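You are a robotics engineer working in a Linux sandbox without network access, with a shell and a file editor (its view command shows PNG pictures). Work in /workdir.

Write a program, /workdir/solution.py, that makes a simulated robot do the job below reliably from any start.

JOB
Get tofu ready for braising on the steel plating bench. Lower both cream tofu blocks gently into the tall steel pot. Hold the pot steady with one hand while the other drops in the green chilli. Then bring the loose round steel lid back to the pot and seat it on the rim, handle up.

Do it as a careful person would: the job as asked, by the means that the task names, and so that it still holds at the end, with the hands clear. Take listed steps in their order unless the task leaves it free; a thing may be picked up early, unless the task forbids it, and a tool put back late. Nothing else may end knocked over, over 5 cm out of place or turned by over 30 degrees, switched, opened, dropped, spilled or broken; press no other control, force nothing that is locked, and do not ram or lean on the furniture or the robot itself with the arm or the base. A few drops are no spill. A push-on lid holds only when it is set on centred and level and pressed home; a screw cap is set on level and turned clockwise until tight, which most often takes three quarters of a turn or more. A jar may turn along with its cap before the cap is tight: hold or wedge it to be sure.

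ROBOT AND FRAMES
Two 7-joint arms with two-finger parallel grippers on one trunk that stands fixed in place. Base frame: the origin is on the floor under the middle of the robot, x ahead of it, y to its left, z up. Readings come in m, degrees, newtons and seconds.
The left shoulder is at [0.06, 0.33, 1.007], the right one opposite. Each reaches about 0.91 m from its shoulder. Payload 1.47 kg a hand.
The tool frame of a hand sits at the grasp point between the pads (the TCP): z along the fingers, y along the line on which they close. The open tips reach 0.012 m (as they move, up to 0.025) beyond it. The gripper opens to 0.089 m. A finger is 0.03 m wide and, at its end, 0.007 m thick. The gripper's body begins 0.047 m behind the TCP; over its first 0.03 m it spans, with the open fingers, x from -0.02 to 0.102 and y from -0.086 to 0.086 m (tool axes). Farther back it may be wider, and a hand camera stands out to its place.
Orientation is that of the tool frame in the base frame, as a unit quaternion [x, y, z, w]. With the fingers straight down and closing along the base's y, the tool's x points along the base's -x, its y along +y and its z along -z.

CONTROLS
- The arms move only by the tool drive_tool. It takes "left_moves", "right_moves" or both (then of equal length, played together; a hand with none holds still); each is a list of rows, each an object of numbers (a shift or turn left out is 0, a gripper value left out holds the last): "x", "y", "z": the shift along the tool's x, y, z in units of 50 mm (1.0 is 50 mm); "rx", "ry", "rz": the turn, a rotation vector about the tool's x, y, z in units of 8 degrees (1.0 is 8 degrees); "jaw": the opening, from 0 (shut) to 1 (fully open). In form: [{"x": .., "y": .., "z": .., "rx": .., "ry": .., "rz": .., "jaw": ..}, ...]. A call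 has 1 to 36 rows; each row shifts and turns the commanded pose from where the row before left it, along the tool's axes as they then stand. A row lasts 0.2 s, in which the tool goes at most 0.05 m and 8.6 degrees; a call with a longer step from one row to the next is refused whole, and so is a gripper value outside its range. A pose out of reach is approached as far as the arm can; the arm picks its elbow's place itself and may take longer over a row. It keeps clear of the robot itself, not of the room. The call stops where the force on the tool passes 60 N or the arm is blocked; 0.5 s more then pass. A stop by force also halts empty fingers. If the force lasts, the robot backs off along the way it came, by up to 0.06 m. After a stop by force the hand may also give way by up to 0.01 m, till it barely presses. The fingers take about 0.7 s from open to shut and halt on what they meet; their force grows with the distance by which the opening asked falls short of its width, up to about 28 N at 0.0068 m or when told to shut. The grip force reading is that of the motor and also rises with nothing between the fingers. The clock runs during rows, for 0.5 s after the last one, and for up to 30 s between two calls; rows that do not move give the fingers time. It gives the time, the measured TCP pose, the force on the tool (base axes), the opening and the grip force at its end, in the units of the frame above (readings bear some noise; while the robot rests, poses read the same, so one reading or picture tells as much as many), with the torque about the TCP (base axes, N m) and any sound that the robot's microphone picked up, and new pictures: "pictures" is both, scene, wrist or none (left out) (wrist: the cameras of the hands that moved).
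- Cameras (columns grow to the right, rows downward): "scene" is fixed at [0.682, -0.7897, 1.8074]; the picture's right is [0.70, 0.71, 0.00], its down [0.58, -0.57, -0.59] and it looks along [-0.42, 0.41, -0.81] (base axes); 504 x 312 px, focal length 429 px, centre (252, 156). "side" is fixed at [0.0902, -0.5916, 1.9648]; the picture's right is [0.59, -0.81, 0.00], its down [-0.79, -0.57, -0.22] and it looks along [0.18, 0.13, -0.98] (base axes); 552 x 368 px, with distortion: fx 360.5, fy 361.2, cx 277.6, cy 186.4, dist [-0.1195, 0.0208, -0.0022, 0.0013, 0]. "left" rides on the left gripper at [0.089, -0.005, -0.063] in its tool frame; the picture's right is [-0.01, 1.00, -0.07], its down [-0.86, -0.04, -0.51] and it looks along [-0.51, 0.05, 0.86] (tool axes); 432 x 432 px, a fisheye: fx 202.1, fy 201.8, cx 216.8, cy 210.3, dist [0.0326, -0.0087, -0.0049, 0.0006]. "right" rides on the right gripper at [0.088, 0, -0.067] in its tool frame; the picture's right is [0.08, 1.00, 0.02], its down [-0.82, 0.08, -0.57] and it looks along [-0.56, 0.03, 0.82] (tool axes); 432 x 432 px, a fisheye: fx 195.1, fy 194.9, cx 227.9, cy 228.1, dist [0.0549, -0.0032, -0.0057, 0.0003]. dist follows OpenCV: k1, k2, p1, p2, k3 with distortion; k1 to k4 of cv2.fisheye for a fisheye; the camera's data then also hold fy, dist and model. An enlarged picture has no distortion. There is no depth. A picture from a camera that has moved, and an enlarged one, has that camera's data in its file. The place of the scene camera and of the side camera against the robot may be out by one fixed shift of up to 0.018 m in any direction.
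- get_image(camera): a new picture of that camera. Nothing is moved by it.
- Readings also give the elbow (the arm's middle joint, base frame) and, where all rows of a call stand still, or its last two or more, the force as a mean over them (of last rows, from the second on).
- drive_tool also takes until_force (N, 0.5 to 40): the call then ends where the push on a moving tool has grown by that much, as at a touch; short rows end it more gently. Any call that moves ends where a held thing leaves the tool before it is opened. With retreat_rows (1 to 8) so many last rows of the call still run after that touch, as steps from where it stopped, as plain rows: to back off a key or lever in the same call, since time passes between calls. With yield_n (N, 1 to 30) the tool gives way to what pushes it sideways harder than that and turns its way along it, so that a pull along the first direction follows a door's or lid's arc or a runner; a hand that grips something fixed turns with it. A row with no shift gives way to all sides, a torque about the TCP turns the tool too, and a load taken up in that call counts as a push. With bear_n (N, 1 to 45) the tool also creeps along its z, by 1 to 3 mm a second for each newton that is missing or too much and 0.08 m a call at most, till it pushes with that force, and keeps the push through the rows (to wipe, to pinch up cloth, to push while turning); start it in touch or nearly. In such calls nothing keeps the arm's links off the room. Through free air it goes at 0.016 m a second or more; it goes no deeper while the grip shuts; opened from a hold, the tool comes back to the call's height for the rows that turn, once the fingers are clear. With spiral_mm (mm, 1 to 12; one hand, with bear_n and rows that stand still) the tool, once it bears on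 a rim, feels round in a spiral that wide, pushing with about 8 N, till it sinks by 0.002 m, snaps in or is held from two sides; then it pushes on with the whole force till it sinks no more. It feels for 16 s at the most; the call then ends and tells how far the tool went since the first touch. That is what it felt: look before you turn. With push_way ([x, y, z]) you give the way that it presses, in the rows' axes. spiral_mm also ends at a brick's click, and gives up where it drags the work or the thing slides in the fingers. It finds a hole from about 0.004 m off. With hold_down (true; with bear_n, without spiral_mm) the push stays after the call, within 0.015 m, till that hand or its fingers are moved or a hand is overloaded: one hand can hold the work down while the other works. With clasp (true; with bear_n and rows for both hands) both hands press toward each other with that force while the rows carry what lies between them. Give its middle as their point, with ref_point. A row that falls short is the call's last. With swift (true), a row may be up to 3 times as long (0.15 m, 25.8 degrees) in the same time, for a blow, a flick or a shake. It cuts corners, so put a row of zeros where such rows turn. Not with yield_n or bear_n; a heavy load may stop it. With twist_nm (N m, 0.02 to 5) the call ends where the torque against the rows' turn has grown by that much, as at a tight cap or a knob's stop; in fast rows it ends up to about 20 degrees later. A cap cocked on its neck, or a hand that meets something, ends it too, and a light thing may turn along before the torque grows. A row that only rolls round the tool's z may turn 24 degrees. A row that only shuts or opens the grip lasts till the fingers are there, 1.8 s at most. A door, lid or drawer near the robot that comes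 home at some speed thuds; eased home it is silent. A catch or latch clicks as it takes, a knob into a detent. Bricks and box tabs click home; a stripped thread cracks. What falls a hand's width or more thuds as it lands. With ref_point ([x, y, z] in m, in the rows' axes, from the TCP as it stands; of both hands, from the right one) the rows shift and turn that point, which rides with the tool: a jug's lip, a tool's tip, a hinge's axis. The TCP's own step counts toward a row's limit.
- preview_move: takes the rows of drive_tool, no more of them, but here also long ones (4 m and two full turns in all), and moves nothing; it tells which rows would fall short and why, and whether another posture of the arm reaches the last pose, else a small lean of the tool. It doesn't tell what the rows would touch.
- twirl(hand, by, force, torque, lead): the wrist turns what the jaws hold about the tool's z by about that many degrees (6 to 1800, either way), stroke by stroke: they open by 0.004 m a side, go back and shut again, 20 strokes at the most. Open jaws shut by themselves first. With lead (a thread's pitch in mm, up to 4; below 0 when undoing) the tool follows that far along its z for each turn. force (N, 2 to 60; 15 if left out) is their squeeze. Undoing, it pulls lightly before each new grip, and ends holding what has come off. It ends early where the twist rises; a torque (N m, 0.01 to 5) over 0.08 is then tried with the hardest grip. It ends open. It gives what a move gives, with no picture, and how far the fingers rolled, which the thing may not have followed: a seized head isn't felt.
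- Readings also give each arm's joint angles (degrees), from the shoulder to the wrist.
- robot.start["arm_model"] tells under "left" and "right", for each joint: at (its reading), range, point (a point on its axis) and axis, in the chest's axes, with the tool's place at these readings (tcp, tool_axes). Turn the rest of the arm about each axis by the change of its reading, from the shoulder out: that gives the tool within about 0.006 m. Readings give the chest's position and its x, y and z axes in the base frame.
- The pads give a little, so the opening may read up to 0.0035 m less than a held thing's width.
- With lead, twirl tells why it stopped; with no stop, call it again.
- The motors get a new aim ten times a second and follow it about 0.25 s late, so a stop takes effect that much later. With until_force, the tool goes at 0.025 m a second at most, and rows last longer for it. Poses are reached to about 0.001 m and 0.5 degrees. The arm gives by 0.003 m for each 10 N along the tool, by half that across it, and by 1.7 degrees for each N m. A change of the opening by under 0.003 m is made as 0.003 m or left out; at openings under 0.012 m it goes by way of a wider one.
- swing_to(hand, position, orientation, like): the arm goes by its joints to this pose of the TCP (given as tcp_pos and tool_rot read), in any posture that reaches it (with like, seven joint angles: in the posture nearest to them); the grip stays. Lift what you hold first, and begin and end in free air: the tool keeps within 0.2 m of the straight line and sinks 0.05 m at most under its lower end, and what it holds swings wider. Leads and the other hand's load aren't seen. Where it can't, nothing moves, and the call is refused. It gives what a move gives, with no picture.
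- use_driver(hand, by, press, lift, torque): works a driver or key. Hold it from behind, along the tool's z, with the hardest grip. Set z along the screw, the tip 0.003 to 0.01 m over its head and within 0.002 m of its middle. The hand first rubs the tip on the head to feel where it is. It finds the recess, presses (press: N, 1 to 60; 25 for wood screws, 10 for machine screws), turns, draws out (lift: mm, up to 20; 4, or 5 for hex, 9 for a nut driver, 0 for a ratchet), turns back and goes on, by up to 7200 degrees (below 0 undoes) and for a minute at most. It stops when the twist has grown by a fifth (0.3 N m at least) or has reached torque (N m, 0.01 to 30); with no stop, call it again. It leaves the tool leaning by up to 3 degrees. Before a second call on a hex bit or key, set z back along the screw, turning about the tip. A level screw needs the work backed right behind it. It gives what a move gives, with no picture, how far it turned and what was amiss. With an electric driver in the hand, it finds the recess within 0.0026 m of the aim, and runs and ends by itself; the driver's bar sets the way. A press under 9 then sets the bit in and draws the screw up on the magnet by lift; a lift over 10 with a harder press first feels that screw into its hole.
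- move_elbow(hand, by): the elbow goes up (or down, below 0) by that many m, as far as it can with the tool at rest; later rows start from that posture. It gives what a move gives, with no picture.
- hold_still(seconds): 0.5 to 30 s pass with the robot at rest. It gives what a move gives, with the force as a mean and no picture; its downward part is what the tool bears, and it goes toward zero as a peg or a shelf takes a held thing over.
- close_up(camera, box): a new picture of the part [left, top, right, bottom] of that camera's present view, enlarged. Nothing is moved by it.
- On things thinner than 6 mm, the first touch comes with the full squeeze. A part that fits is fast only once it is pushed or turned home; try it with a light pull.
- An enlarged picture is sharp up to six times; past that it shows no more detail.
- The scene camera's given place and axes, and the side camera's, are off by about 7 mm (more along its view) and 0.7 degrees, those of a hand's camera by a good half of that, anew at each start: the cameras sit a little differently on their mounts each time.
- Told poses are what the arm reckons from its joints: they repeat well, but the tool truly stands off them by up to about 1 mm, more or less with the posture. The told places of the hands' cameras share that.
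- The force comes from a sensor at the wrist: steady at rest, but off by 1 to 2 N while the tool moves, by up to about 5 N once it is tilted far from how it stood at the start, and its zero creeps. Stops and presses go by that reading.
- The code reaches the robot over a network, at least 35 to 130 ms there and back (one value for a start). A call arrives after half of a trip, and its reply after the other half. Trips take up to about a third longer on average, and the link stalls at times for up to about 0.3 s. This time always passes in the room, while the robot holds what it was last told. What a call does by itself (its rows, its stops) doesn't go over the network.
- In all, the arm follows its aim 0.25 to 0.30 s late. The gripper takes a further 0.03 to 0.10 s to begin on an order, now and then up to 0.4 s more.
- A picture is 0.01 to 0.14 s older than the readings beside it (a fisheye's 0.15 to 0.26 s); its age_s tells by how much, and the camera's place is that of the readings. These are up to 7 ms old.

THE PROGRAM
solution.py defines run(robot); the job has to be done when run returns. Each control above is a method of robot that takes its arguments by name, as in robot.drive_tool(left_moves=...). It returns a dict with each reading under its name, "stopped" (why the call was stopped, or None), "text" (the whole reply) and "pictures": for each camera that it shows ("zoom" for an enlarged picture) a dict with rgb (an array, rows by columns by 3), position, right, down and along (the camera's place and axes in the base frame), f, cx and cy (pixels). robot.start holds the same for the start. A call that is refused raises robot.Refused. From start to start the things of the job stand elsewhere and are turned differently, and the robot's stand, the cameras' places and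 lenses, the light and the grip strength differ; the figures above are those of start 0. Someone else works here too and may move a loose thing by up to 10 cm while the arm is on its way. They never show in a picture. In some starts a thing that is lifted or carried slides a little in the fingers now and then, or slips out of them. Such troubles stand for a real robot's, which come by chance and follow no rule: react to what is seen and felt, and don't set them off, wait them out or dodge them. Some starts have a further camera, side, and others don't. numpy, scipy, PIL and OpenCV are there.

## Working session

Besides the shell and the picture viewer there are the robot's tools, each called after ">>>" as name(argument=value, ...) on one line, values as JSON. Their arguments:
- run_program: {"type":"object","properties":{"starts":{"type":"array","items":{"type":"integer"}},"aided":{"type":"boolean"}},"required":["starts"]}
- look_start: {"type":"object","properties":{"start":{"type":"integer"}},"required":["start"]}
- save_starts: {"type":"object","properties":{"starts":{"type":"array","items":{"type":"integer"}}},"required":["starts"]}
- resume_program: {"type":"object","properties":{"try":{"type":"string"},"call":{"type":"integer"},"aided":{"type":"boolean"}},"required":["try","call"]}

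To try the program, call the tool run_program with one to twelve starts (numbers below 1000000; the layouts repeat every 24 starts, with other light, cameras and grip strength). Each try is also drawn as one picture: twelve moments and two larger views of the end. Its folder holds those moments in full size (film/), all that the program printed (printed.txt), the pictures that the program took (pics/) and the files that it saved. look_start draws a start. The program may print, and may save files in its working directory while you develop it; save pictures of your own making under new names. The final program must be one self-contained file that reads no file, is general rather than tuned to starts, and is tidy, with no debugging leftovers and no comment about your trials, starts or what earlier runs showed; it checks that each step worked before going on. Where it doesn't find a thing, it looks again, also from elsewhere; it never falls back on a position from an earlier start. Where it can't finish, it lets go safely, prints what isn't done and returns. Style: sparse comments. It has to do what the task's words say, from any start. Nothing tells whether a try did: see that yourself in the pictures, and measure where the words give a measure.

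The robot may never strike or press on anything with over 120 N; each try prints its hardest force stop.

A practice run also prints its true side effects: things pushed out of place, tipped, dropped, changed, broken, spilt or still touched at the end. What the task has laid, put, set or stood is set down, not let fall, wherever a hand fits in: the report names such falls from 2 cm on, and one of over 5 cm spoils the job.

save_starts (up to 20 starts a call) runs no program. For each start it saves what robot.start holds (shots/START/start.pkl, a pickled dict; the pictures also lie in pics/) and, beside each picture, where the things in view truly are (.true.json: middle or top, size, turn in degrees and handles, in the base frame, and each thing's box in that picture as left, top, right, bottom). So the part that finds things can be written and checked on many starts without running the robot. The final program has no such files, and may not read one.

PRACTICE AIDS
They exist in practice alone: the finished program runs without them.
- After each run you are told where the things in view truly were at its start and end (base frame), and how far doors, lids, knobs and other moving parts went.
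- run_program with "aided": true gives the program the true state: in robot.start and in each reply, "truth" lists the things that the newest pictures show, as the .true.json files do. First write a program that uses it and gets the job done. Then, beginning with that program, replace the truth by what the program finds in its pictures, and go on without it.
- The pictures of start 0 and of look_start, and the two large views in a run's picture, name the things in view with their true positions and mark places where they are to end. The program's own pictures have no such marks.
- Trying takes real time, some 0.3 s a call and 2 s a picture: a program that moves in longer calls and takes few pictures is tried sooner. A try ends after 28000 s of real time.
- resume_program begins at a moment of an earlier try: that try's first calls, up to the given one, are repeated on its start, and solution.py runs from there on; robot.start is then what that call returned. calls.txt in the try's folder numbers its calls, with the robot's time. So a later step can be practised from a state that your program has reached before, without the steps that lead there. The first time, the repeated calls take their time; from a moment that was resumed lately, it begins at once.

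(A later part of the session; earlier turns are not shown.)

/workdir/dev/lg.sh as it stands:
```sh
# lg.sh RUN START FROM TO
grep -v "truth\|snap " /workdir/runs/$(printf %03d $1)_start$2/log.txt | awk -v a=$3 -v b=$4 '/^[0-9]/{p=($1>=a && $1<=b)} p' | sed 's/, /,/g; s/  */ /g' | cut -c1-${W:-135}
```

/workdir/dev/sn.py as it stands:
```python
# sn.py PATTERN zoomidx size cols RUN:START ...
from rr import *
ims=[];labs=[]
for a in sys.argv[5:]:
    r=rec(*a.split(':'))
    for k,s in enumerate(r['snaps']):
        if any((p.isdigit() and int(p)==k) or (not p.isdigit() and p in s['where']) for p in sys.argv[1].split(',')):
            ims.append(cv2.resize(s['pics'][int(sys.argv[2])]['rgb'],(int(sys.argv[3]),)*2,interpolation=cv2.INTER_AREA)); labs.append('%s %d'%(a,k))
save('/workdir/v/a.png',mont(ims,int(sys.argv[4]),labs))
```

View /workdir/v/a.png

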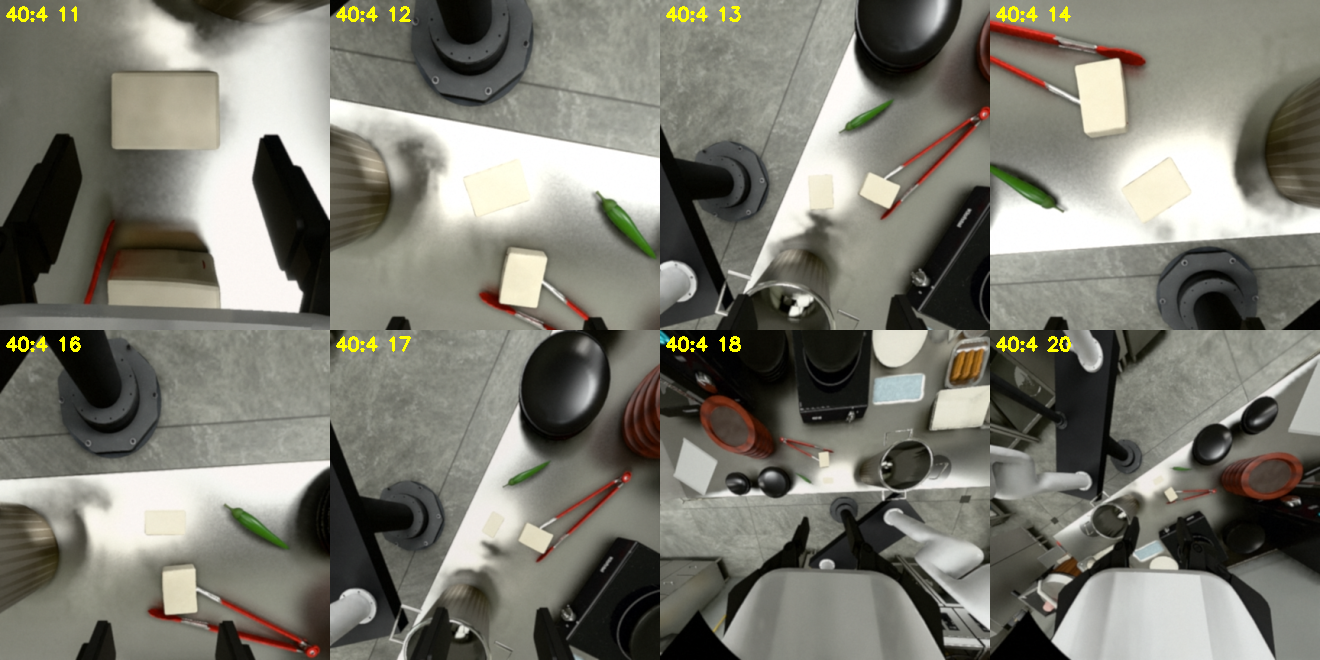

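```bash
cd /workdir; W=150 bash dev/lg.sh 40 16 45 210 | grep -v "^ fit" | head -120
```

```text
45 100s take_stock/touch_bench/feel/move r[0.6294,-0.1043,0.8365] F[0.2,-0.6,1.0] g19.6/0.0 q[-2,39,30,88,-23,58,35] TOUCH
46 101s take_stock/touch_bench/feel/move r[0.629,-0.1043,0.8365] F[0.1,0.1,0.9] g19.9/0.0 q[-2,39,30,89,-22,58,35] TOUCH
47 102s take_stock/touch_bench/feel/move r[0.6291,-0.1045,0.8365] F[0.2,-0.4,0.6] g19.9/0.0 q[-2,39,30,89,-22,57,35] TOUCH
48 103s take_stock/touch_bench/feel/move r[0.6291,-0.1041,0.8365] F[0.3,-0.6,0.3] g19.6/0.0 q[-2,39,30,89,-22,57,35] TOUCH
49 104s take_stock/touch_bench/move r[0.6295,-0.1044,0.8822] F[-0.1,-0.1,0.2] g19.9/0.0 q[-2,35,32,86,-20,62,33] 
50 108s sweep/swing r[0.3599,-0.5216,1.1713] F[0.4,-1.2,0.5] g19.9/0.1 q[-35,-43,-2,130,9,65,-23] 
54 112s sweep/swing r[0.4776,-0.4865,1.2063] F[0.3,-0.3,-0.1] g19.9/0.0 q[-20,0,0,76,0,103,-116] 
58 118s sweep/swing r[0.5413,-0.2213,1.1712] F[0.1,-1.0,-1.2] g19.9/0.1 q[28,20,-3,59,-26,115,114] 
62 122s sweep/swing r[0.5154,-0.1151,1.2068] F[0.1,-0.3,-0.5] g19.9/0.0 q[22,14,3,58,0,107,35] 
66 126s sweep/swing r[0.6459,-0.0329,1.1707] F[0.5,0.5,1.7] g19.9/0.1 q[20,19,1,68,19,68,-40] 
 mount [-3.21 1.74 -1.25 -0.44 -0.39 0.09]
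 find tongs [ 1.084 -0.0575 0.8096] y191 =1.41 | [ 0.7916 -0.1474 0.8096] y23 =0.67
 find tofu block [ 0.7962 -0.0912 0.8096] y138 h30 =0.88 | [ 0.7055 -0.1825 0.8096] y135 h30 =0.80 | [ 0.644 -0.6051 0.8096] y138 h30 =0.41
70 147s take_stock/seek/look/travel r[0.7673,-0.1238,1.0306] F[0.4,-0.1,1.4] g19.9/0.1 q[12,35,0,66,21,54,-45] 
 find tofu block [ 0.7267 -0.1738 0.8096] y42 h68 =1.08 | [ 0.7972 -0.091 0.8096] y138 h30 =1.05 | [ 0.9134 -0.0871 0.8096] y5 h68 =0.52
74 152s take_stock/seek/look/travel r[0.6484,-0.1471,1.0447] F[0.0,0.0,-0.4] g19.9/0.1 q[42,22,-27,81,-1,69,50] 
 find tofu block [ 0.7975 -0.0916 0.8096] y138 h30 =1.03 | [ 0.706 -0.1825 0.8096] y136 h30 =0.97 | [ 0.8332 -0.1234 0.8096] y17 h68 =0.43
 find chilli [ 0.706 -0.029 0.8096] y127 =1.61 | [ 0.4473 -0.8381 0.8096] y48 =0.87 | [ 0.5631 -0.6707 0.8096] y46 =0.86
78 160s take_stock/seek/look/travel r[0.6832,-0.0926,1.0438] F[0.0,0.2,1.0] g19.9/0.0 q[19,33,-3,62,14,76,-56] 
 find chilli [ 0.7063 -0.0296 0.8096] y127 =1.90 | [0.7269 0.0973 0.8096] y49 =0.55 | [0.8193 0.0558 0.8096] y289 =0.45
 find lid [ 0.3741 -0.7765 0.8096] y136 =0.34 | [ 0.4737 -0.6597 0.8096] y140 =0.28 | [ 0.6509 -0.686 0.8096] y134 =0.27
82 169s take_stock/seek/look/travel r[0.385,-0.7095,1.0431] F[0.2,-0.9,-0.9] g19.9/0.1 q[0,-4,-43,110,-16,65,62] 
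 find lid [ 0.4159 -0.7286 0.8096] y133 =0.37 | [ 0.371 -0.7757 0.8096] y140 =0.31 | [ 0.2559 -0.8918 0.8096] y149 =0.25
86 173s take_stock/seek/look/travel r[0.4658,-0.5926,1.0434] F[0.4,-0.8,-0.8] g19.9/0.0 q[7,-7,-32,113,-18,65,64] 
 find lid [ 0.3723 -0.7716 0.8096] y138 =0.37 | [ 0.3449 -0.6893 0.8096] y45 =0.25 | [ 0.5743 -0.7791 0.8096] y136 =0.21
90 178s take_stock/seek/look/travel r[0.6337,-0.6185,1.0451] F[0.1,-1.1,-0.6] g19.9/0.0 q[0,29,-34,72,5,72,46] 
 find lid [ 0.6144 -0.7067 0.8096] y135 =0.35 | [ 0.6066 -0.7423 0.8096] y137 =0.34 | [ 0.6571 -0.6901 0.8096] y136 =0.27
94 183s take_stock/seek/look/travel r[0.3923,-0.3902,1.0624] F[0.1,-0.1,0.1] g19.9/0.0 q[17,-30,-21,127,-10,81,66] 
 find lid [ 0.4477 -0.5559 0.8096] y50 =0.22 | [ 0.4294 -0.4605 0.8096] y141 =0.20 | [ 0.3278 -0.423 0.8096] y160 =0.19
98 188s take_stock/seek/look/travel r[0.7727,-0.5927,1.027] F[0.4,-1.7,-1.0] g19.9/0.1 q[-3,41,-24,62,9,50,13] 
 find lid [ 1.0656 -0.7766 0.8096] y140 =0.24 | [ 0.8234 -0.6944 0.8096] y144 =0.19 | [ 0.9767 -0.6758 0.8096] y33 =0.15
102 193s take_stock/seek/look/travel r[0.4712,-0.1911,1.1424] F[0.4,-0.6,-0.2] g19.9/0.1 q[42,-15,-13,106,-16,81,62] 
 find lid [ 0.2648 -0.4905 0.8096] y136 =0.42 | [ 0.3368 -0.1167 0.8096] y153 =0.26 | [ 0.6046 -0.5036 0.8096] y133 =0.21
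106 197s take_stock/seek/look/travel r[0.4644,-0.4884,1.1444] F[-0.2,-0.5,-1.1] g19.9/0.2 q[23,-17,-31,105,-22,83,67] 
 find lid [ 0.2678 -0.4901 0.8096] y139 =0.51 | [ 0.3763 -0.7733 0.8096] y129 =0.32 | [ 0.6452 -0.6787 0.8096] y135 =0.30
110 201s take_stock/locate/look/travel r[0.4453,-0.3235,1.164] F[-0.2,-0.8,-0.7] g19.9/0.1 q[31,-20,-15,105,-20,92,83] 
 find pot [ 0.4719 -0.388 0.8096] y115 =0.73 | [ 0.3581 -0.4777 0.8096] y97 =0.20
 mount [-3.73 2.42 -1.07 -0.4 -0.36 0.07]
114 213s take_stock/touch_bench/travel r[0.6324,-0.2455,0.8836] F[0.2,-0.2,-0.4] g19.9/0.1 q[28,27,-23,97,12,58,0] 
115 215s take_stock/touch_bench/move r[0.6322,-0.2447,0.85] F[0.3,0.0,0.0] g19.9/0.2 q[29,29,-24,99,14,53,0] 
116 216s take_stock/touch_bench/feel/move r[0.6326,-0.2455,0.8367] F[0.2,-0.2,0.7] g19.9/0.0 q[28,31,-23,99,15,52,-1] TOUCH
117 218s take_stock/touch_bench/feel/move r[0.6325,-0.2455,0.8367] F[-0.1,-0.2,0.6] g19.9/0.0 q[28,31,-23,99,15,52,-1] TOUCH
118 219s take_stock/touch_bench/feel/move r[0.6326,-0.2455,0.8367] F[-0.2,-0.2,0.6] g19.9/0.0 q[28,31,-23,99,15,52,-1] TOUCH
119 220s take_stock/touch_bench/feel/move r[0.6327,-0.2454,0.8367] F[-0.3,-0.2,0.2] g19.9/0.0 q[28,31,-23,99,15,52,-1] TOUCH
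120 221s take_stock/touch_bench/feel/move r[0.6327,-0.2454,0.8367] F[-0.2,-0.6,0.2] g19.9/0.1 q[28,31,-23,99,15,52,-1] TOUCH
121 222s take_stock/touch_bench/move r[0.6333,-0.2463,0.8841] F[-0.3,-0.2,-0.4] g19.9/0.1 q[28,27,-24,96,13,59,0] 
122 226s sweep/swing r[0.246,-0.5923,1.1715] F[-0.3,-1.6,-0.3] g19.9/0.1 q[-59,-50,-1,133,10,69,-24] 
126 230s sweep/swing r[0.3552,-0.5883,1.2073] F[0.3,0.1,0.1] g19.9/0.1 q[-40,-10,0,88,0,102,-117] 
130 236s sweep/swing r[0.4881,-0.3466,1.1724] F[0.1,-0.8,-1.2] g19.9/0.1 q[9,5,3,79,-26,112,119] 
134 240s sweep/swing r[0.486,-0.2365,1.2067] F[0.0,0.2,0.1] g19.9/0.1 q[7,-1,4,78,0,103,35] 
138 244s sweep/swing r[0.629,-0.2146,1.1866] F[0.2,0.5,0.7] g19.9/0.1 q[4,19,2,58,11,93,-52] 
 mount [-4.07 2.76 -1.57 -0.43 -0.34 0.17]
 find tongs [ 1.0865 -0.0581 0.809 ] y191 =1.41 | [ 0.123 -0.7806 0.809 ] y234 =0.60
 find tofu block [ 0.797 -0.0918 0.809 ] y138 h30 =1.00 | [ 0.706 -0.1828 0.809 ] y135 h30 =0.83 | [ 0.094 -0.8319 0.809 ] y43 h48 =0.45
142 263s take_stock/seek/look/travel r[0.7679,-0.1247,1.0283] F[-0.2,0.5,0.7] g19.9/0.1 q[8,36,4,66,17,53,-43] 
 find tofu block [ 0.7278 -0.1763 0.809 ] y45 h68 =1.12 | [ 0.7972 -0.0919 0.809 ] y138 h30 =1.08 | [ 0.9135 -0.0882 0.809 ] y5 h68 =0.52
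146 269s take_stock/seek/look/travel r[0.6485,-0.1464,1.0429] F[0.1,-0.5,0.2] g19.9/0.1 q[35,21,-17,81,-5,69,53] 
 find tofu block [ 0.797 -0.092 0.809] y138 h30 =1.02 | [ 0.705 -0.183 0.809] y136 h30 =0.96 | [ 0.8328 -0.124 0.809 ] y16 h68 =0.43
 find chilli [ 0.7077 -0.0304 0.809 ] y127 =1.72 | [ 0.564 -0.6724 0.809 ] y47 =0.92 | [ 0.4447 -0.8413 0.809 ] y47 =0.90
150 276s take_stock/seek/look/travel r[0.6844,-0.0944,1.0433] F[-0.4,0.7,1.4] g19.9/0.1 q[16,32,1,62,11,75,-55] 
 find chilli [ 0.7067 -0.0304 0.809 ] y127 =1.91 | [0.8222 0.0535 0.809 ] y290 =0.49 | [0.6171 0.0458 0.809 ] y49 =0.47
 find lid [ 0.3728 -0.7775 0.809 ] y131 =0.35 | [ 0.2698 -0.4917 0.809 ] y138 =0.33 | [0.9141 0.1877 0.809 ] y34 =0.33
154 286s take_stock/seek/look/travel r[0.387,-0.7109,1.0437] F[0.3,-0.1,-0.7] g19.9/0.0 q[-7,-2,-35,109,-15,65,62] 
 find lid [ 0.4156 -0.7276 0.809 ] y133 =0.38 | [ 0.362 -0.7781 0.809 ] y127 =0.35 | [ 0.2558 -0.8919 0.809 ] y150 =0.28
158 290s take_stock/seek/look/travel r[0.2612,-0.4237,1.0427] F[0.1,-0.8,-0.5] g19.9/0.1 q[3,-59,-7,149,-21,88,82] 
 find lid [ 0.2702 -0.4913 0.809 ] y138 =0.83 | [ 0.1452 -0.3882 0.809 ] y68 =0.23 | [ 0.2112 -0.5414 0.809 ] y157 =0.19
162 295s take_stock/locate/look/travel r[0.4615,-0.3191,1.1635] F[0.2,-1.2,-0.9] g19.9/0.0 q[5,-12,4,99,-14,94,91] 
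 find pot [ 0.4708 -0.3884 0.809 ] y114 =0.65 | [ 0.347 -0.4788 0.809 ] y160 =0.20
 find lid [ 0.2691 -0.4917 0.809 ] y48 =0.40 | [ 0.2812 -0.3749 0.809 ] y47 =0.26
 mount [-4.11 2.18 -1.65 -0.45 -0.34 0.13]
166 307s take_stock/touch_bench/travel r[0.6341,-0.2454,0.884] F[0.1,-0.4,0.0] g19.9/0.2 q[4,25,4,96,-2,57,9] 
167 308s take_stock/touch_bench/move r[0.6324,-0.2462,0.8487] F[0.0,0.3,0.3] g19.9/0.1 q[4,27,4,99,-2,52,10] 
168 310s take_stock/touch_bench/feel/move r[0.6326,-0.2463,0.8366] F[-0.1,-0.7,0.7] g19.9/0.1 q[4,28,4,100,-2,51,10] TOUCH
169 311s take_stock/touch_bench/feel/move r[0.6324,-0.2463,0.8366] F[-0.3,-0.4,0.5] g19.9/0.0 q[4,28,4,100,-2,51,10] TOUCH
170 312s take_stock/touch_bench/feel/move r[0.6323,-0.2464,0.8366] F[-0.1,-0.2,0.6] g19.9/0.1 q[4,28,4,100,-2,51,10] TOUCH
171 313s take_stock/touch_bench/feel/move r[0.6323,-0.2464,0.8366] F[-0.4,-0.3,0.6] g19.9/0.0 q[4,28,4,100,-2,51,10] TOUCH
172 314s take_stock/touch_bench/feel/move r[0.6322,-0.2464,0.8366] F[-0.4,-0.3,0.5] g19.9/0.0 q[4,28,4,100,-2,51,10] TOUCH
173 316s take_stock/touch_bench/move r[0.6331,-0.2463,0.8824] F[0.3,-0.6,0.2] g19.9/0.1 q[4,25,4,97,-2,57,9] 
174 320s locate/look/travel r[0.6369,-0.1797,1.0466] F[0.2,-0.9,0.9] g19.9/0.1 q[11,11,6,93,-7,60,21] 
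 find tofu block [ 0.796 -0.0924 0.8116] y139 h30 =0.99 | [ 0.7054 -0.1821 0.8116] y135 h30 =0.96
 skewer [-0.1082 1. 0.25 ]
178 326s rearrange/pick/travel r[0.6955,-0.1712,0.903] F[0.0,-1.7,0.2] g61.6/0.1 q[29,31,-5,95,-54,50,105] 
182 329s rearrange/pick/move r[0.6954,-0.1719,0.8776] F[0.2,-1.2,0.0] g61.6/0.0 q[29,33,-6,95,-55,48,107] 
183 331s rearrange/pick/feel/move r[0.6954,-0.1725,0.8413] F[0.2,-1.9,0.1] g61.6/0.1 q[29,37,-7,95,-57,45,111] 
184 333s rearrange/pick/jaw r[0.6956,-0.1723,0.8416] F[0.0,-1.7,2.4] g44.8/4.0 q[29,37,-6,95,-57,45,110] 
185 334s rearrange/lift/move r[0.6946,-0.1722,0.8861] F[0.2,-1.8,-0.9] g44.5/3.5 q[29,32,-6,95,-54,49,105] 
186 338s rearrange/set_down/travel r[0.592,-0.2177,0.8996] F[1.3,1.7,-0.2] g44.5/3.3 q[-12,46,17,68,19,98,45] 
187 341s rearrange/set_down/feel/move r[0.5911,-0.2184,0.862] F[1.1,1.8,1.3] g44.8/3.6 q[-12,48,17,70,19,94,43] TOUCH
188 342s rearrange/set_down/let_go/jaw r[0.5913,-0.2184,0.8621] F[0.8,2.0,1.8] g61.6/0.1 q[-12,48,17,70,19,94,43] 
189 343s rearrange/set_down/let_go/move r[0.5914,-0.2187,0.9227] F[1.1,1.5,1.3] g61.6/0.0 q[-12,45,17,66,20,100,47] 
190 346s locate/look/travel r[0.5347,-0.158,1.0458] F[0.2,-1.1,-0.4] g61.6/0.1 q[6,1,20,104,-15,70,77] 
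 find tofu block [ 0.579 -0.2081 0.8116] y45 h68 =0.70 | [ 0.5669 -0.3318 0.8116] y105 h68 =0.35 | [ 0.4984 -0.0874 0.8116] y45 h30 =0.35
194 352s locate/look/travel r[0.5601,-0.2724,1.1665] F[0.4,-0.1,1.4] g61.6/0.1 q[-2,3,2,82,14,89,-73] 
 find tofu block [ 0.7954 -0.092 0.8116] y138 h30 =1.00 | [ 0.7621 -0.0925 0.8116] y48 h68 =0.66 | [ 0.8143 -0.4237 0.8116] y135 h48 =0.51
198 359s locate/look/travel r[0.5339,-0.1576,1.1656] F[0.4,-0.9,0.2] g61.6/0.0 q[8,3,19,82,-15,89,74] 
 find tofu block [ 0.7939 -0.0921 0.8116] y137 h30 =0.70 | [ 0.7614 -0.5468 0.8116] y47 h48 =0.51 | [ 0.8744 -0.4883 0.8116] y1 h30 =0.39
202 364s locate/look/travel r[0.5136,-0.2229,1.1661] F[0.1,-0.5,0.8] g61.6/0.1 q[5,-12,6,101,1,75,-1] 
 find tofu block [ 0.7945 -0.0931 0.8116] y138 h30 =0.73 | [ 0.7618 -0.5492 0.8116] y50 h48 =0.49 | [ 0.8741 -0.488 0.8116] y2 h30 =0.35
206 370s locate/look/travel r[0.5956,-0.2733,1.1658] F[0.2,0.6,0.6] g61.6/0.0 q[0,21,0,56,15,105,-101] 
 find tofu block [ 0.7758 -0.1029 0.8116] y137 h68 =0.67 | [ 0.657 -0.5808 0.8116] y140 h48 =0.36 | [0.9697 0.1133 0.8116] y81 h68 =0.34
!!! Stopped,since the tofu block is nowhere to be seen. Not done: both tofu blocks into the pot; the chilli into the held pot; the lid onto the pot.
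210 376s swing r[0.33,-0.3302,1.2463] F[0.4,-0.2,0.3] g61.6/0.1 q[0,-28,0,95,0,112,9] 
cpu 123.966901021
```

```bash
cd /workdir; W=150 bash dev/lg.sh 40 16 0 43 | head -60; grep truth runs/040_start16/log.txt | grep -o "('pot', [^)]*)" | uniq -c; cd dev; python3 sn.py 0,1,2,3,4,5,6,7,8,9 0 264 5 40:16
```

```text
1 14s park/swing l[0.3296,0.3303,1.2464] F[-0.2,-0.2,0.2] g88.7/0.1 q[-1,-28,1,95,0,112,9] 
2 17s sweep/swing r[0.3466,-0.5268,1.1767] F[0.2,-0.8,0.4] g88.7/0.2 q[-37,-45,-2,130,9,66,-23] 
6 21s sweep/swing r[0.4642,-0.4956,1.2121] F[0.3,0.1,-0.1] g88.7/0.1 q[-20,-1,-1,77,0,103,-116] 
10 28s sweep/swing r[0.5328,-0.2303,1.1771] F[0.5,-0.8,-1.0] g88.7/0.1 q[27,18,-2,61,-26,115,114] 
14 31s sweep/swing r[0.5097,-0.1245,1.2119] F[0.2,-0.1,-0.6] g88.7/0.0 q[22,12,3,59,0,107,35] 
18 35s sweep/swing r[0.642,-0.0449,1.1763] F[0.3,0.5,2.0] g88.7/0.0 q[16,17,4,69,17,69,-40] 
 mount [-4.61 1.72 0.27 -0.46 -0.33 0.07]
 find tongs [ 1.0838 -0.0577 0.8072] y191 =1.40 | [ 0.1241 -0.7974 0.8072] y230 =0.49
 find tofu block [ 0.7966 -0.0906 0.8072] y138 h30 =0.93 | [ 0.7054 -0.181 0.8072] y135 h30 =0.85 | [ 0.6443 -0.6054 0.8072] y138 h30 =0.41
22 56s take_stock/seek/look/travel r[0.767,-0.1229,1.0262] F[-0.2,0.1,1.8] g88.7/0.0 q[12,36,0,66,21,54,-45] 
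 find tofu block [ 0.7059 -0.1819 0.8072] y136 h30 =1.35 | [ 0.7973 -0.0908 0.8072] y138 h30 =1.06 | [ 0.9136 -0.0869 0.8072] y5 h68 =0.49
26 61s take_stock/seek/look/travel r[0.6473,-0.1452,1.0426] F[0.0,-0.5,0.5] g88.7/0.0 q[40,21,-23,81,-3,68,51] 
 find tofu block [ 0.706 -0.182 0.8072] y135 h30 =0.91 | [ 0.7971 -0.0915 0.8072] y139 h30 =0.83 | [ 0.8328 -0.1229 0.8072] y17 h68 =0.48
 find chilli [ 0.7071 -0.0293 0.8072] y127 =1.74 | [ 0.5647 -0.6705 0.8072] y46 =0.89 | [ 0.4455 -0.8415 0.8072] y48 =0.88
30 69s take_stock/seek/look/travel r[0.6842,-0.0942,1.0416] F[0.2,0.2,0.9] g88.7/0.0 q[18,32,-3,62,14,75,-56] 
 find chilli [ 0.7059 -0.0302 0.8072] y127 =1.90 | [ 0.7135 -0.1536 0.8072] y130 =0.51 | [0.6146 0.0438 0.8072] y50 =0.46
 find lid [ 0.2692 -0.4917 0.8072] y137 =0.36 | [ 0.4741 -0.6612 0.8072] y139 =0.28 | [ 0.604 -0.505 0.8072] y135 =0.25
34 79s take_stock/seek/look/travel r[0.2792,-0.4254,1.0417] F[-0.1,-0.4,-0.5] g88.7/0.1 q[-10,-50,1,145,-14,84,89] 
 find lid [ 0.2712 -0.4915 0.8072] y138 =0.85 | [ 0.3194 -0.4314 0.8072] y132 =0.21 | [ 0.2109 -0.5428 0.8072] y160 =0.16
38 83s take_stock/locate/look/travel r[0.5452,-0.1966,1.1625] F[-0.1,-0.7,-0.6] g88.7/0.0 q[3,17,26,63,-21,108,121] 
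 find pot [ 0.5349 -0.2644 0.8072] y13 =0.62 | [ 0.4273 -0.3685 0.8072] y101 =0.22
 fit chilli [ 0.7094 -0.0312 0.8072] y127 =1.53 d [ 3.5 -1. 0. ] s1.000
 fit tofu block [ 0.7966 -0.0906 0.8072] y138 h30 =0.93 d [-0.7 0.1 0. ] s1.000
 fit tofu block [ 0.7056 -0.1813 0.8072] y135 h30 =0.84 d [-0.3 0.7 0. ] s1.000
 fit chilli [ 0.7072 -0.0293 0.8072] y127 =1.74 d [1.3 0.9 0. ] s1.000
 fit lid [ 0.2693 -0.4917 0.8072] y137 =0.36 d [-1.9 -0.3 0. ] s1.000
 fit pot [ 0.5369 -0.2644 0.8072] y13 =0.61 d [ 2. -0. 0.] s1.000
 fit pot [ 0.5362 -0.2647 0.8072] y14 =0.63 d [ 1.4 -0.3 0. ] s1.000
 fit pot [ 0.5366 -0.2659 0.8072] y13 =0.49 d [ 1.7 -1.5 0. ] s1.000
 fit pot [ 0.5373 -0.2648 0.8072] y13 =0.66 d [ 2.5 -0.4 0. ] s1.000
 fit pot [ 0.5361 -0.2631 0.8072] y12 =0.58 d [1.2 1.3 0. ] s1.000
 fit pot [ 0.5338 -0.2649 0.8072] y34 =-0.00 d [-1.1 -0.5 0. ] s1.000
 mount [-3.37 1.74 -1.77 -0.5 -0.38 0.12]
42 96s take_stock/touch_bench/travel r[0.6288,-0.1037,0.8826] F[0.5,0.1,0.3] g19.9/0.0 q[-3,36,33,86,-21,63,33] 
43 97s take_stock/touch_bench/move r[0.6293,-0.1043,0.847] F[0.3,0.0,0.3] g19.9/0.0 q[-2,38,31,88,-22,59,34] 
     10 ('pot', [0.538, -0.264, 0.901], -167.0)
     34 ('pot', [0.472, -0.386, 0.901], 115.0)
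```

View /workdir/v/a.png

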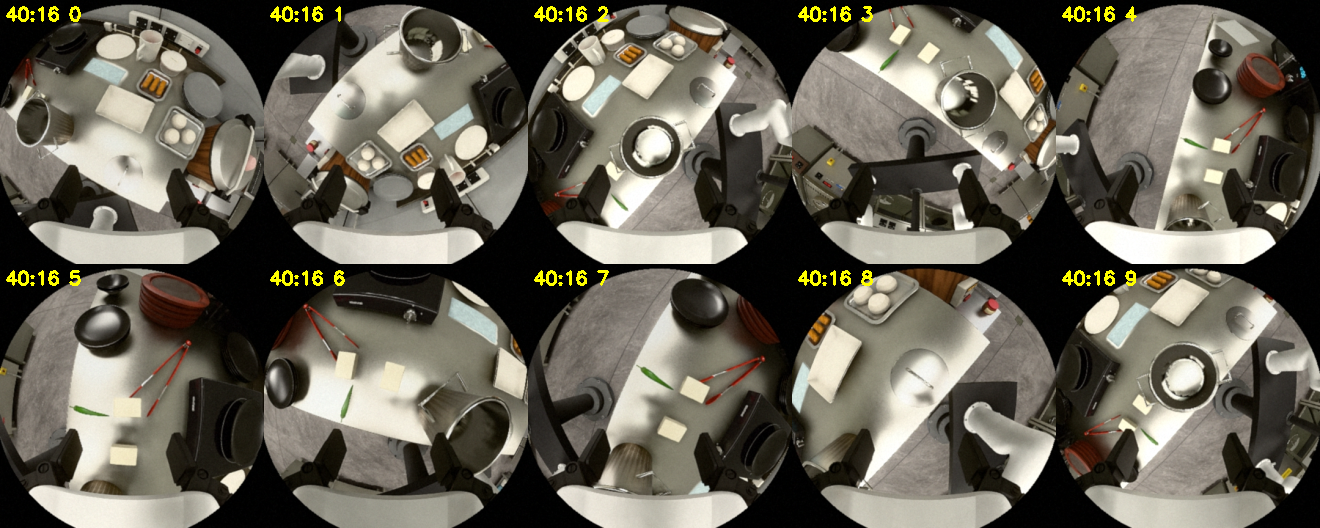

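```bash
cd /workdir; W=130 bash dev/lg.sh 40 6 38 56 | grep -v feel/move| head -32; echo; W=140 bash dev/lg.sh 40 3 95 261 | grep -v "^ fit" | head -120
```

```text
38 85s take_stock/locate/look/travel r[0.4561,-0.401,1.1773] F[0.1,-0.6,-0.4] g88.8/0.1 q[-66,-9,57,87,-5,104,113] 
 find pot [ 0.416 -0.4606 0.8235] y151 =0.76 | [ 0.5308 -0.5561 0.8235] y83 =0.19
 fit tofu block [ 0.5777 -0.3098 0.8235] y135 h30 =0.88 d [ 2.7 -3. 0. ] s1.000
 fit tofu block [ 0.5788 -0.3065 0.8235] y135 h30 =0.81 d [3.7 0.3 0. ] s1.000
 fit tofu block [ 0.6693 -0.2152 0.8235] y137 h30 =0.64 d [1. 1.6 0. ] s1.000
 fit chilli [ 0.7492 -0.1939 0.8235] y349 =1.57 d [2.4 1.3 0. ] s1.000
 fit lid [ 0.1139 -0.6424 0.8235] y38 =0.45 d [-2. 4.9 0. ] s1.000
 fit pot [ 0.4173 -0.4571 0.8235] y151 =0.63 d [1.2 3.5 0. ] s1.000
 fit pot [ 0.4162 -0.4555 0.8235] y151 =0.64 d [0.1 5.1 0. ] s1.000
 fit pot [ 0.4116 -0.452 0.8235] y151 =0.44 d [-4.5 8.6 0. ] s1.000
 mount [ 5.08 -1.19 -6.96 0.59 -0.08 -0.33]
42 99s take_stock/touch_bench/travel r[0.5545,-0.2029,0.8987] F[0.2,-0.2,-0.2] g19.6/0.0 q[-35,19,54,113,-19,56,-31] 
43 100s take_stock/touch_bench/move r[0.553,-0.2038,0.8627] F[-0.3,-0.2,-0.1] g19.6/0.1 q[-33,22,51,116,-22,51,-30] 
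49 107s take_stock/touch_bench/move r[0.5521,-0.2029,0.8988] F[-0.1,-0.3,-0.4] g19.6/0.1 q[-34,17,53,114,-17,55,-32] 
 fit pot [ 0.4153 -0.4591 0.8152] y150 =0.75 d [-0.7 1.4 0. ] s1.017
 fit pot [ 0.4156 -0.4594 0.8152] y151 =0.70 d [-0.4 1.2 0. ] s1.000
 fit lid [ 0.1158 -0.6454 0.8152] y33 =0.81 d [-0.1 1.9 0. ] s1.022
 fit lid [ 0.1154 -0.6463 0.8152] y33 =0.77 d [-0.5 1. 0. ] s1.000
 fit chilli [ 0.7449 -0.196 0.8152] y349 =1.93 d [-1.9 -0.8 0. ] s0.948
 fit tongs [ 0.8676 -0.2035 0.8152] y214 =1.74 d [ 1.7 -2.6 0. ] s1.009
 fit tongs [ 0.8664 -0.2038 0.8152] y214 =1.74 d [ 0.5 -2.9 0. ] s1.000
 fit tofu block [ 0.575 -0.3083 0.8152] y135 h30 =1.29 d [-0.1 -1.5 0. ] s1.026
 fit tofu block [ 0.6666 -0.2169 0.8152] y138 h30 =1.16 d [-1.7 -0.1 0. ] s1.020
 fit tofu block [ 0.6672 -0.2172 0.8152] y139 h30 =1.18 d [-1.1 -0.4 0. ] s1.000
50 112s sweep/swing r[0.1678,-0.6259,1.1753] F[-0.1,0.1,-0.7] g19.6/0.0 q[-74,-51,-2,133,10,70,-24] 
54 116s sweep/swing r[0.2623,-0.6376,1.2102] F[-0.2,-0.1,-0.4] g19.6/0.1 q[-53,-14,-2,91,0,103,-117] 

95 187s lower/pick/feel/move r[0.4988,-0.2077,0.8906] F[0.0,-0.1,-0.2] g43.7/0.1 q[-9,-2,23,135,10,38,-39] 
96 189s lower/pick/jaw r[0.4989,-0.2076,0.8908] F[-0.2,0.1,0.0] g26.9/1.3 q[-9,-2,23,135,10,38,-39] 
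97 190s lower/pick/jaw r[0.4989,-0.2077,0.8908] F[-0.1,0.0,-0.1] g25.5/3.8 q[-9,-2,23,135,10,38,-39] 
98 192s lower/lift/move r[0.4984,-0.2072,0.9363] F[-0.3,0.1,-1.0] g25.2/3.4 q[-9,-7,22,131,11,46,-39] 
99 195s lower/hover_over_pot/travel r[0.4313,-0.3499,1.096] F[0.2,0.1,-1.1] g25.2/3.2 q[-15,-22,4,118,11,82,-81] 
 find pot [ 0.4245 -0.3685 0.8182] y126 =0.63 | [ 0.5494 -0.2834 0.8182] y167 =0.23
103 197s lower/hover_over_pot/move r[0.4328,-0.3475,1.0961] F[-0.2,-0.1,-1.0] g25.2/3.6 q[-14,-22,4,118,11,81,-81] 
104 205s lower/feel/move r[0.4327,-0.3487,0.9528] F[0.2,0.0,-1.1] g25.2/3.0 q[-13,-19,4,139,13,58,-85] 
105 209s lower/feel/move r[0.4333,-0.3485,0.8982] F[0.1,0.0,-0.3] g25.5/3.8 q[-12,-14,4,145,14,48,-87] TOUCH
106 210s lower/feel/move r[0.4322,-0.3486,0.896] F[0.2,0.1,0.8] g25.5/3.8 q[-12,-14,4,145,14,47,-87] TOUCH
107 211s lower/let_go/jaw r[0.4321,-0.3486,0.896] F[0.2,0.2,-0.3] g33.6/0.1 q[-12,-14,4,145,14,47,-87] 
108 214s lower/let_go/move r[0.4321,-0.349,1.058] F[0.2,-0.1,-0.1] g33.6/0.2 q[-12,-22,2,125,11,76,-82] 
109 216s landed_in_pot/locate/look/travel r[0.4003,-0.4319,1.1718] F[0.2,0.3,-0.5] g33.6/0.0 q[-17,-20,-7,104,12,96,-91] 
 find pot [ 0.4241 -0.3701 0.8182] y124 =0.70 | [ 0.3114 -0.481 0.8182] y170 =0.27
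 find tofu block [ 0.4357 -0.3395 0.8242] y71 h68 =1.15 | [ 0.4041 -0.3771 0.8242] y150 h30 =0.27 | [ 0.4412 -0.4051 0.8242] y9 h48 =0.21
116 222s locate/look/travel r[0.6253,-0.2401,1.0527] F[-0.2,0.2,-0.2] g33.6/0.0 q[-1,14,5,87,13,73,-73] 
 find tofu block [ 0.6429 -0.175 0.8182] y143 h30 =1.38 | [ 0.5575 -0.0992 0.8182] y133 h68 =0.37 | [ 0.7285 -0.1906 0.8182] y6 h48 =0.35
 find tongs [ 0.8734 -0.1646 0.8182] y192 =1.65 | [ 0.888 -0.2222 0.8182] y223 =0.70
 skewer [ 0.015 -1. 0.188]
 skewer [ 0.015 -1. 0.188]
120 232s strip/pick/travel r[0.7192,-0.1746,0.9086] F[0.1,-0.2,-0.1] g21.7/0.1 q[15,36,-3,78,0,55,6] 
124 234s strip/pick/move r[0.7186,-0.176,0.882] F[-0.2,0.0,0.0] g21.7/0.1 q[15,37,-3,80,0,52,7] 
125 238s strip/pick/feel/move r[0.7194,-0.1765,0.8483] F[0.0,0.0,0.0] g21.7/0.0 q[15,40,-3,82,0,47,7] 
126 239s strip/pick/jaw r[0.7192,-0.1764,0.8482] F[-1.4,-0.6,2.2] g3.8/25.9 q[15,40,-3,82,0,47,7] 
127 241s strip/lift/move r[0.719,-0.1764,0.8936] F[0.1,0.0,-2.5] g3.8/26.3 q[15,37,-3,79,0,53,7] 
128 248s strip/travel r[0.4318,-0.0876,0.9487] F[0.1,0.2,-1.8] g3.8/25.7 q[7,4,11,117,30,73,-119] 
129 249s strip/travel r[0.4316,-0.0878,0.9354] F[0.3,0.3,-1.8] g3.8/25.9 q[7,5,12,118,30,71,-120] 
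130 251s strip/move r[0.4318,-0.0886,0.9007] F[0.0,0.3,-1.9] g3.8/25.8 q[7,7,12,121,31,66,-122] 
131 256s strip/travel l[0.4168,0.0544,0.9307] F[1.0,-0.7,0.1] g54.9/0.1 q[11,28,-5,113,66,103,-35] 
132 260s strip/feel/move l[0.3822,0.0051,0.9261] F[1.0,-0.7,0.2] g54.9/0.0 q[16,25,-2,119,70,97,-36] 
133 261s strip/jaw l[0.3822,0.005,0.9263] F[1.3,-0.9,1.0] g17.8/27.7 q[15,25,-2,119,70,97,-36] 
134 262s strip/push_off/jaw r[0.432,-0.0896,0.9011] F[0.2,0.0,0.1] g10.1/0.1 q[7,7,12,121,31,66,-122] 
135 268s strip/push_off/move r[0.5013,-0.1804,0.8586] F[-13.3,17.6,17.2] g11.2/4.0 q[0,21,7,109,25,70,-133] 
136 270s strip/push_off/move r[0.5079,-0.1933,0.854] F[-13.4,19.6,21.0] g11.5/6.8 q[0,21,6,110,25,69,-133] 
137 272s strip/push_off/jaw r[0.5064,-0.1889,0.8582] F[-2.2,2.7,2.2] g36.0/0.4 q[0,20,6,110,25,70,-132] 
138 273s strip/push_off/feel/move r[0.5067,-0.1913,0.8568] F[-2.3,2.4,2.6] g36.4/1.6 q[0,20,6,110,25,69,-132] TOUCH
139 281s strip/push_off/feel/move r[0.4341,-0.0892,0.8974] F[0.2,0.1,0.2] g36.0/0.1 q[6,8,13,121,30,66,-122] 
140 282s strip/push_off/jaw r[0.434,-0.0891,0.8974] F[-0.4,-0.1,0.3] g3.8/26.0 q[6,8,13,120,30,66,-123] 
141 284s strip/withdraw/jaw l[0.3831,0.0044,0.9258] F[1.0,-1.0,0.1] g55.3/0.0 q[15,25,-2,119,71,97,-36] 
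142 285s strip/withdraw/move l[0.4156,0.0543,0.9321] F[1.0,-0.9,-0.1] g55.3/0.0 q[11,28,-5,114,66,103,-35] 
143 290s strip/withdraw/park/travel l[0.331,0.3296,1.2471] F[0.4,-0.6,-0.8] g55.3/0.0 q[1,-28,0,95,0,112,10] 
144 291s strip/lift/move r[0.4336,-0.0894,0.9429] F[-0.1,-0.3,-2.4] g3.8/26.5 q[5,5,13,117,30,72,-120] 
145 296s strip/set_down/travel r[0.7198,-0.1764,0.8894] F[-0.2,0.0,-1.4] g3.8/25.6 q[15,37,-2,80,0,52,7] 
146 299s strip/set_down/feel/move r[0.719,-0.1767,0.8513] F[0.3,0.0,-2.1] g3.8/25.9 q[15,40,-2,81,0,48,7] TOUCH
147 301s strip/set_down/feel/move r[0.7189,-0.1766,0.8489] F[-0.3,-0.2,-1.5] g3.8/25.4 q[15,40,-2,81,0,48,7] TOUCH
148 302s strip/set_down/feel/move r[0.7187,-0.1766,0.8479] F[0.4,-0.1,-0.3] g3.8/25.7 q[15,40,-2,82,0,47,7] TOUCH
149 303s strip/set_down/feel/move r[0.7189,-0.1763,0.8473] F[0.2,0.3,-0.2] g3.8/26.4 q[15,40,-2,82,0,47,7] TOUCH
150 304s strip/set_down/feel/move r[0.7193,-0.1761,0.8474] F[-0.4,0.1,0.1] g3.8/26.1 q[15,40,-2,82,0,47,7] TOUCH
151 305s strip/set_down/let_go/jaw r[0.7193,-0.1761,0.8473] F[0.1,0.1,-0.1] g22.0/0.0 q[15,40,-2,82,0,47,7] 
152 306s strip/set_down/let_go/move r[0.7182,-0.1766,0.9061] F[-0.1,0.2,-0.4] g22.0/0.1 q[15,36,-2,79,0,54,7] 
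153 310s locate/look/travel r[0.4636,-0.242,1.0521] F[-0.1,0.0,-0.1] g22.0/0.1 q[14,-25,-2,131,-1,57,1] 
 find tofu block [ 0.5627 -0.1744 0.8182] y132 h30 =1.02 | [ 0.5391 -0.1082 0.8182] y130 h48 =0.47
157 314s locate/look/travel r[0.5473,-0.2411,1.0535] F[0.1,0.2,0.5] g22.0/0.1 q[23,-1,-18,106,14,71,-77] 
 find tofu block [ 0.5649 -0.1715 0.8182] y134 h30 =1.17 | [ 0.484 -0.0624 0.8182] y49 h48 =0.37 | [ 0.6697 -0.1932 0.8182] y5 h68 =0.34
 find tongs [ 0.8707 -0.1641 0.8182] y192 =1.66
 skewer [-0.0127 -1. 0.25 ]
161 326s rearrange/pick/travel r[0.5556,-0.1611,0.9087] F[-0.1,-0.2,-0.2] g61.9/0.1 q[5,13,30,120,-63,60,120] 
165 328s rearrange/pick/move r[0.5545,-0.1612,0.8834] F[-0.1,-0.1,0.3] g61.9/0.0 q[6,16,29,121,-66,59,124] 
166 330s rearrange/pick/feel/move r[0.5561,-0.1618,0.849] F[0.0,0.0,-0.4] g61.9/0.0 q[7,20,28,121,-70,58,129] 
167 331s rearrange/pick/jaw r[0.5559,-0.1617,0.8494] F[-0.4,-0.1,0.9] g43.7/3.9 q[7,20,28,121,-70,58,129] 
168 333s rearrange/lift/move r[0.5553,-0.1623,0.894] F[0.2,0.0,-1.4] g43.0/3.1 q[6,14,29,121,-65,59,123] 
169 336s rearrange/set_down/travel r[0.5326,-0.2005,0.9464] F[-0.3,0.0,0.3] g42.3/0.1 q[-16,19,25,98,14,81,49] the held thing left the tool
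!!! Trying again,since the right hand lost what it held.
170 338s recovering/clear_hands/let_go/jaw r[0.5323,-0.2005,0.9469] F[-0.1,0.2,0.3] g46.5/0.0 q[-16,19,25,98,14,81,49] 
171 339s recovering/clear_hands/let_go/move r[0.5324,-0.1998,1.0481] F[-0.3,0.1,-0.1] g46.5/0.0 q[-16,17,25,84,15,96,53] 
172 341s locate/look/travel r[0.4638,-0.1383,1.0527] F[-0.2,-0.1,-0.3] g46.5/0.0 q[-6,-12,35,116,-7,69,72] 
 find tofu block [ 0.512 -0.1149 0.8182] y126 h30 =1.10 | [ 0.5686 -0.0644 0.8182] y128 h48 =0.43 | [ 0.6375 -0.2087 0.8182] y11 h30 =0.27
176 348s locate/look/travel r[0.5063,-0.183,1.0527] F[-0.2,0.3,0.2] g46.5/0.1 q[9,-5,2,111,15,71,-78] 
 find tofu block [ 0.512 -0.1121 0.8182] y129 h30 =0.81 | [ 0.6423 -0.1489 0.8182] y1 h48 =0.57 | [ 0.5917 -0.1579 0.8182] y1 h30 =0.45
 skewer [-0.0894 -1. 0.25 ]
180 356s rearrange/pick/travel r[0.5021,-0.1007,0.9075] F[0.1,-0.1,0.0] g62.3/0.1 q[-64,-51,100,121,0,48,91] 
184 358s rearrange/pick/move r[0.5025,-0.1007,0.8829] F[-0.2,-0.2,0.0] g62.3/0.2 q[-66,-53,103,121,1,45,92] 
185 361s rearrange/pick/feel/move r[0.5027,-0.0989,0.8489] F[-0.2,0.2,0.0] g62.3/0.1 q[-69,-55,107,122,3,42,94] 
186 363s rearrange/pick/jaw r[0.5024,-0.0987,0.849] F[0.0,-0.2,1.2] g44.4/3.0 q[-68,-55,107,122,3,42,94] 
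187 365s rearrange/pick/jaw r[0.502,-0.0989,0.8495] F[0.3,0.0,0.8] g43.0/3.4 q[-68,-55,107,122,3,42,94] 
188 367s rearrange/pick/jaw r[0.5019,-0.0987,0.8498] F[-0.2,-0.1,2.5] g39.9/7.7 q[-68,-55,107,122,3,42,94] 
189 368s rearrange/lift/move r[0.5023,-0.0987,0.8932] F[0.1,-0.2,-2.2] g39.2/5.7 q[-65,-52,102,121,0,46,92] 
190 372s rearrange/set_down/travel r[0.5246,-0.1802,0.9084] F[0.1,0.4,-0.6] g39.2/4.8 q[-134,-49,137,66,15,111,-24] 
191 375s rearrange/set_down/feel/move r[0.5241,-0.1799,0.8821] F[0.0,0.3,0.4] g39.2/5.3 q[-133,-51,137,69,17,108,-25] TOUCH
192 376s rearrange/set_down/let_go/jaw r[0.524,-0.1799,0.8823] F[-0.2,0.2,0.5] g62.3/0.1 q[-133,-51,137,69,17,108,-25] 
193 377s rearrange/set_down/let_go/move r[0.5245,-0.18,0.9426] F[-0.2,0.1,0.0] g62.3/0.1 q[-134,-49,134,62,16,116,-25] 
194 381s locate/look/unwind r[0.525,-0.1806,1.1778] F[0.3,-0.1,0.3] g62.3/0.2 q[-122,-14,128,68,10,105,-19] 
195 385s locate/look/unwind/swing r[0.4547,-0.2239,1.1779] F[-0.1,0.1,0.2] g62.3/0.0 q[12,-22,0,108,4,79,-20] 
196 386s locate/look/travel r[0.4546,-0.223,1.0532] F[-0.3,0.1,0.1] g62.3/0.1 q[12,-25,0,131,6,59,-22] 
 find tofu block [ 0.4981 -0.1831 0.8182] y148 h30 =1.02 | [ 0.4714 -0.1074 0.8182] y48 h68 =0.51 | [ 0.6366 -0.1797 0.8182] y24 h48 =0.40
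 find tongs [ 0.9017 -0.2044 0.8182] y225 =0.47
200 394s locate/look/travel r[0.6684,-0.2236,1.0522] F[-0.2,0.0,0.2] g62.3/0.0 q[10,16,-2,86,6,63,-20] 
 find tongs [ 0.7986 -0.1227 0.8182] y202 =1.79 | [ 0.8648 -0.2315 0.8182] y223 =0.69
204 401s locate/look/travel r[0.6455,-0.243,1.053] F[-0.3,0.0,0.4] g62.3/0.1 q[0,18,3,81,13,75,-73] 
 find tongs [ 0.7974 -0.1234 0.8182] y202 =1.78 | [ 0.9236 -0.1518 0.8182] y228 =0.60
 skewer [-0.0145 -1. 0.25 ]
208 412s rearrange/pick/travel r[0.4846,-0.1757,0.9081] F[-0.2,0.0,0.6] g62.3/0.1 q[-48,-42,82,149,-14,17,84] 
212 414s rearrange/pick/move r[0.4853,-0.175,0.883] F[0.1,-0.3,0.3] g62.3/0.1 q[-53,-44,88,149,-14,14,86] 
213 416s rearrange/pick/feel/move r[0.4846,-0.1745,0.8479] F[0.1,-0.2,0.2] g62.3/0.1 q[-59,-46,96,149,-13,9,90] 
214 418s rearrange/pick/jaw r[0.4846,-0.1743,0.8485] F[-0.2,-0.1,0.7] g43.7/3.5 q[-59,-46,96,149,-12,9,90] 
215 419s rearrange/pick/jaw r[0.4844,-0.1742,0.8487] F[-0.5,-0.2,1.4] g42.7/4.0 q[-59,-46,96,149,-12,9,90] 
216 421s rearrange/lift/move r[0.4846,-0.1746,0.8934] F[0.4,-0.2,-1.5] g42.3/2.7 q[-51,-43,86,149,-13,15,85] 
217 423s rearrange/set_down/travel r[0.5017,-0.1917,0.9487] F[-0.2,-0.2,0.0] g41.6/0.1 q[-32,-24,56,146,-15,21,59] the held thing left the t
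!!! Trying again,since the right hand lost what it held.
218 424s recovering/clear_hands/let_go/jaw r[0.5015,-0.1915,0.9488] F[-0.2,-0.1,0.2] g45.5/0.1 q[-32,-24,56,146,-15,21,59] 
219 426s recovering/clear_hands/let_go/move r[0.5015,-0.192,1.0486] F[0.0,0.1,0.2] g45.5/0.0 q[-21,-29,42,137,-7,37,47] 
220 428s locate/look/travel r[0.443,-0.179,1.0523] F[0.2,-0.2,-0.1] g45.5/0.0 q[-9,-26,29,129,5,61,30] 
 find tofu block [ 0.4669 -0.1292 0.8182] y137 h30 =1.04 | [ 0.4935 -0.0779 0.8182] y49 h48 =0.50 | [ 0.5598 -0.0679 0.8182] y130 h68 =0.40
224 433s locate/look/travel r[0.4451,-0.1937,1.0518] F[-0.8,0.6,0.3] g45.5/0.1 q[10,-20,1,125,14,67,-63] 
 find tofu block [ 0.466 -0.1272 0.8182] y138 h30 =0.90 | [ 0.5842 -0.1472 0.8182] y6 h68 =0.49 | [ 0.402 -0.1478 0.8182] y49 h30 =0.44
 find tongs [ 0.7765 -0.1179 0.8182] y192 =1.71
 skewer [-0.0177 -1. 0.25 ]
228 445s rearrange/pick/travel r[0.449,-0.1127,0.9085] F[0.1,-0.2,0.3] g61.6/0.0 q[-46,-54,88,137,14,40,74] 
232 447s rearrange/pick/move r[0.4492,-0.1114,0.8834] F[-0.3,0.1,0.0] g61.6/0.1 q[-49,-55,93,137,16,37,76] 
233 449s rearrange/pick/feel/move r[0.4489,-0.1118,0.8496] F[-0.1,-0.1,0.4] g61.6/0.1 q[-52,-55,98,138,18,33,78] 
234 450s rearrange/pick/jaw r[0.4486,-0.1116,0.8498] F[-0.5,0.1,1.2] g43.0/3.7 q[-52,-55,98,138,18,33,78] 
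235 452s rearrange/lift/move r[0.4488,-0.1116,0.8941] F[0.3,-0.4,-1.5] g42.3/2.3 q[-47,-54,91,137,15,38,75] 
236 455s rearrange/set_down/travel r[0.5466,-0.2014,0.9565] F[-0.4,-0.1,0.1] g41.6/0.1 q[-39,23,63,101,-20,75,20] the held thing left the to
!!! Trying again,since the right hand lost what it held.
237 457s recovering/clear_hands/let_go/jaw r[0.5464,-0.2011,0.9565] F[-0.6,0.1,0.1] g45.5/0.0 q[-39,23,63,101,-19,75,20] 
238 458s recovering/clear_hands/let_go/move r[0.5467,-0.2019,1.0478] F[0.0,-0.1,0.1] g45.5/0.1 q[-37,20,63,88,-16,89,18] 
239 461s locate/look/unwind r[0.5078,-0.2123,1.1776] F[-0.1,0.1,0.1] g45.5/0.1 q[-35,16,64,69,-13,109,16] 
240 463s locate/look/unwind/swing r[0.4701,-0.2212,1.1781] F[-0.7,0.0,0.0] g45.5/0.1 q[14,-19,0,106,0,78,0] 
241 466s locate/look/travel r[0.4709,-0.2205,1.0534] F[-0.4,-0.1,0.1] g45.5/0.1 q[14,-22,0,129,0,57,0] 
 find tofu block [ 0.4587 -0.2034 0.8182] y47 h68 =0.84 | [ 0.5406 -0.104 0.8182] y132 h48 =0.44
```

```bash
cd /workdir; grep -n "snap " runs/040_start3/log.txt | tail -22 | awk '{printf "%s:%s ", $3, $4}'; cd dev; python3 sn.py 19,20,21,22,23,24,25,26,29,30,32,33 1 330 4 40:3
```

```text
17:landed_in_pot/locate/look 18:landed_in_pot 19:locate/look 20:strip/pick 21:locate/look 22:locate/look 23:rearrange/pick 24:locate/look 25:locate/look 26:rearrange/pick 27:locate/look 28:locate/look 29:locate/look 30:rearrange/pick 31:locate/look 32:locate/look 33:rearrange/pick 34:locate/look 35:locate/look 36:locate/look 37:locate/look 38:locate/look 
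```

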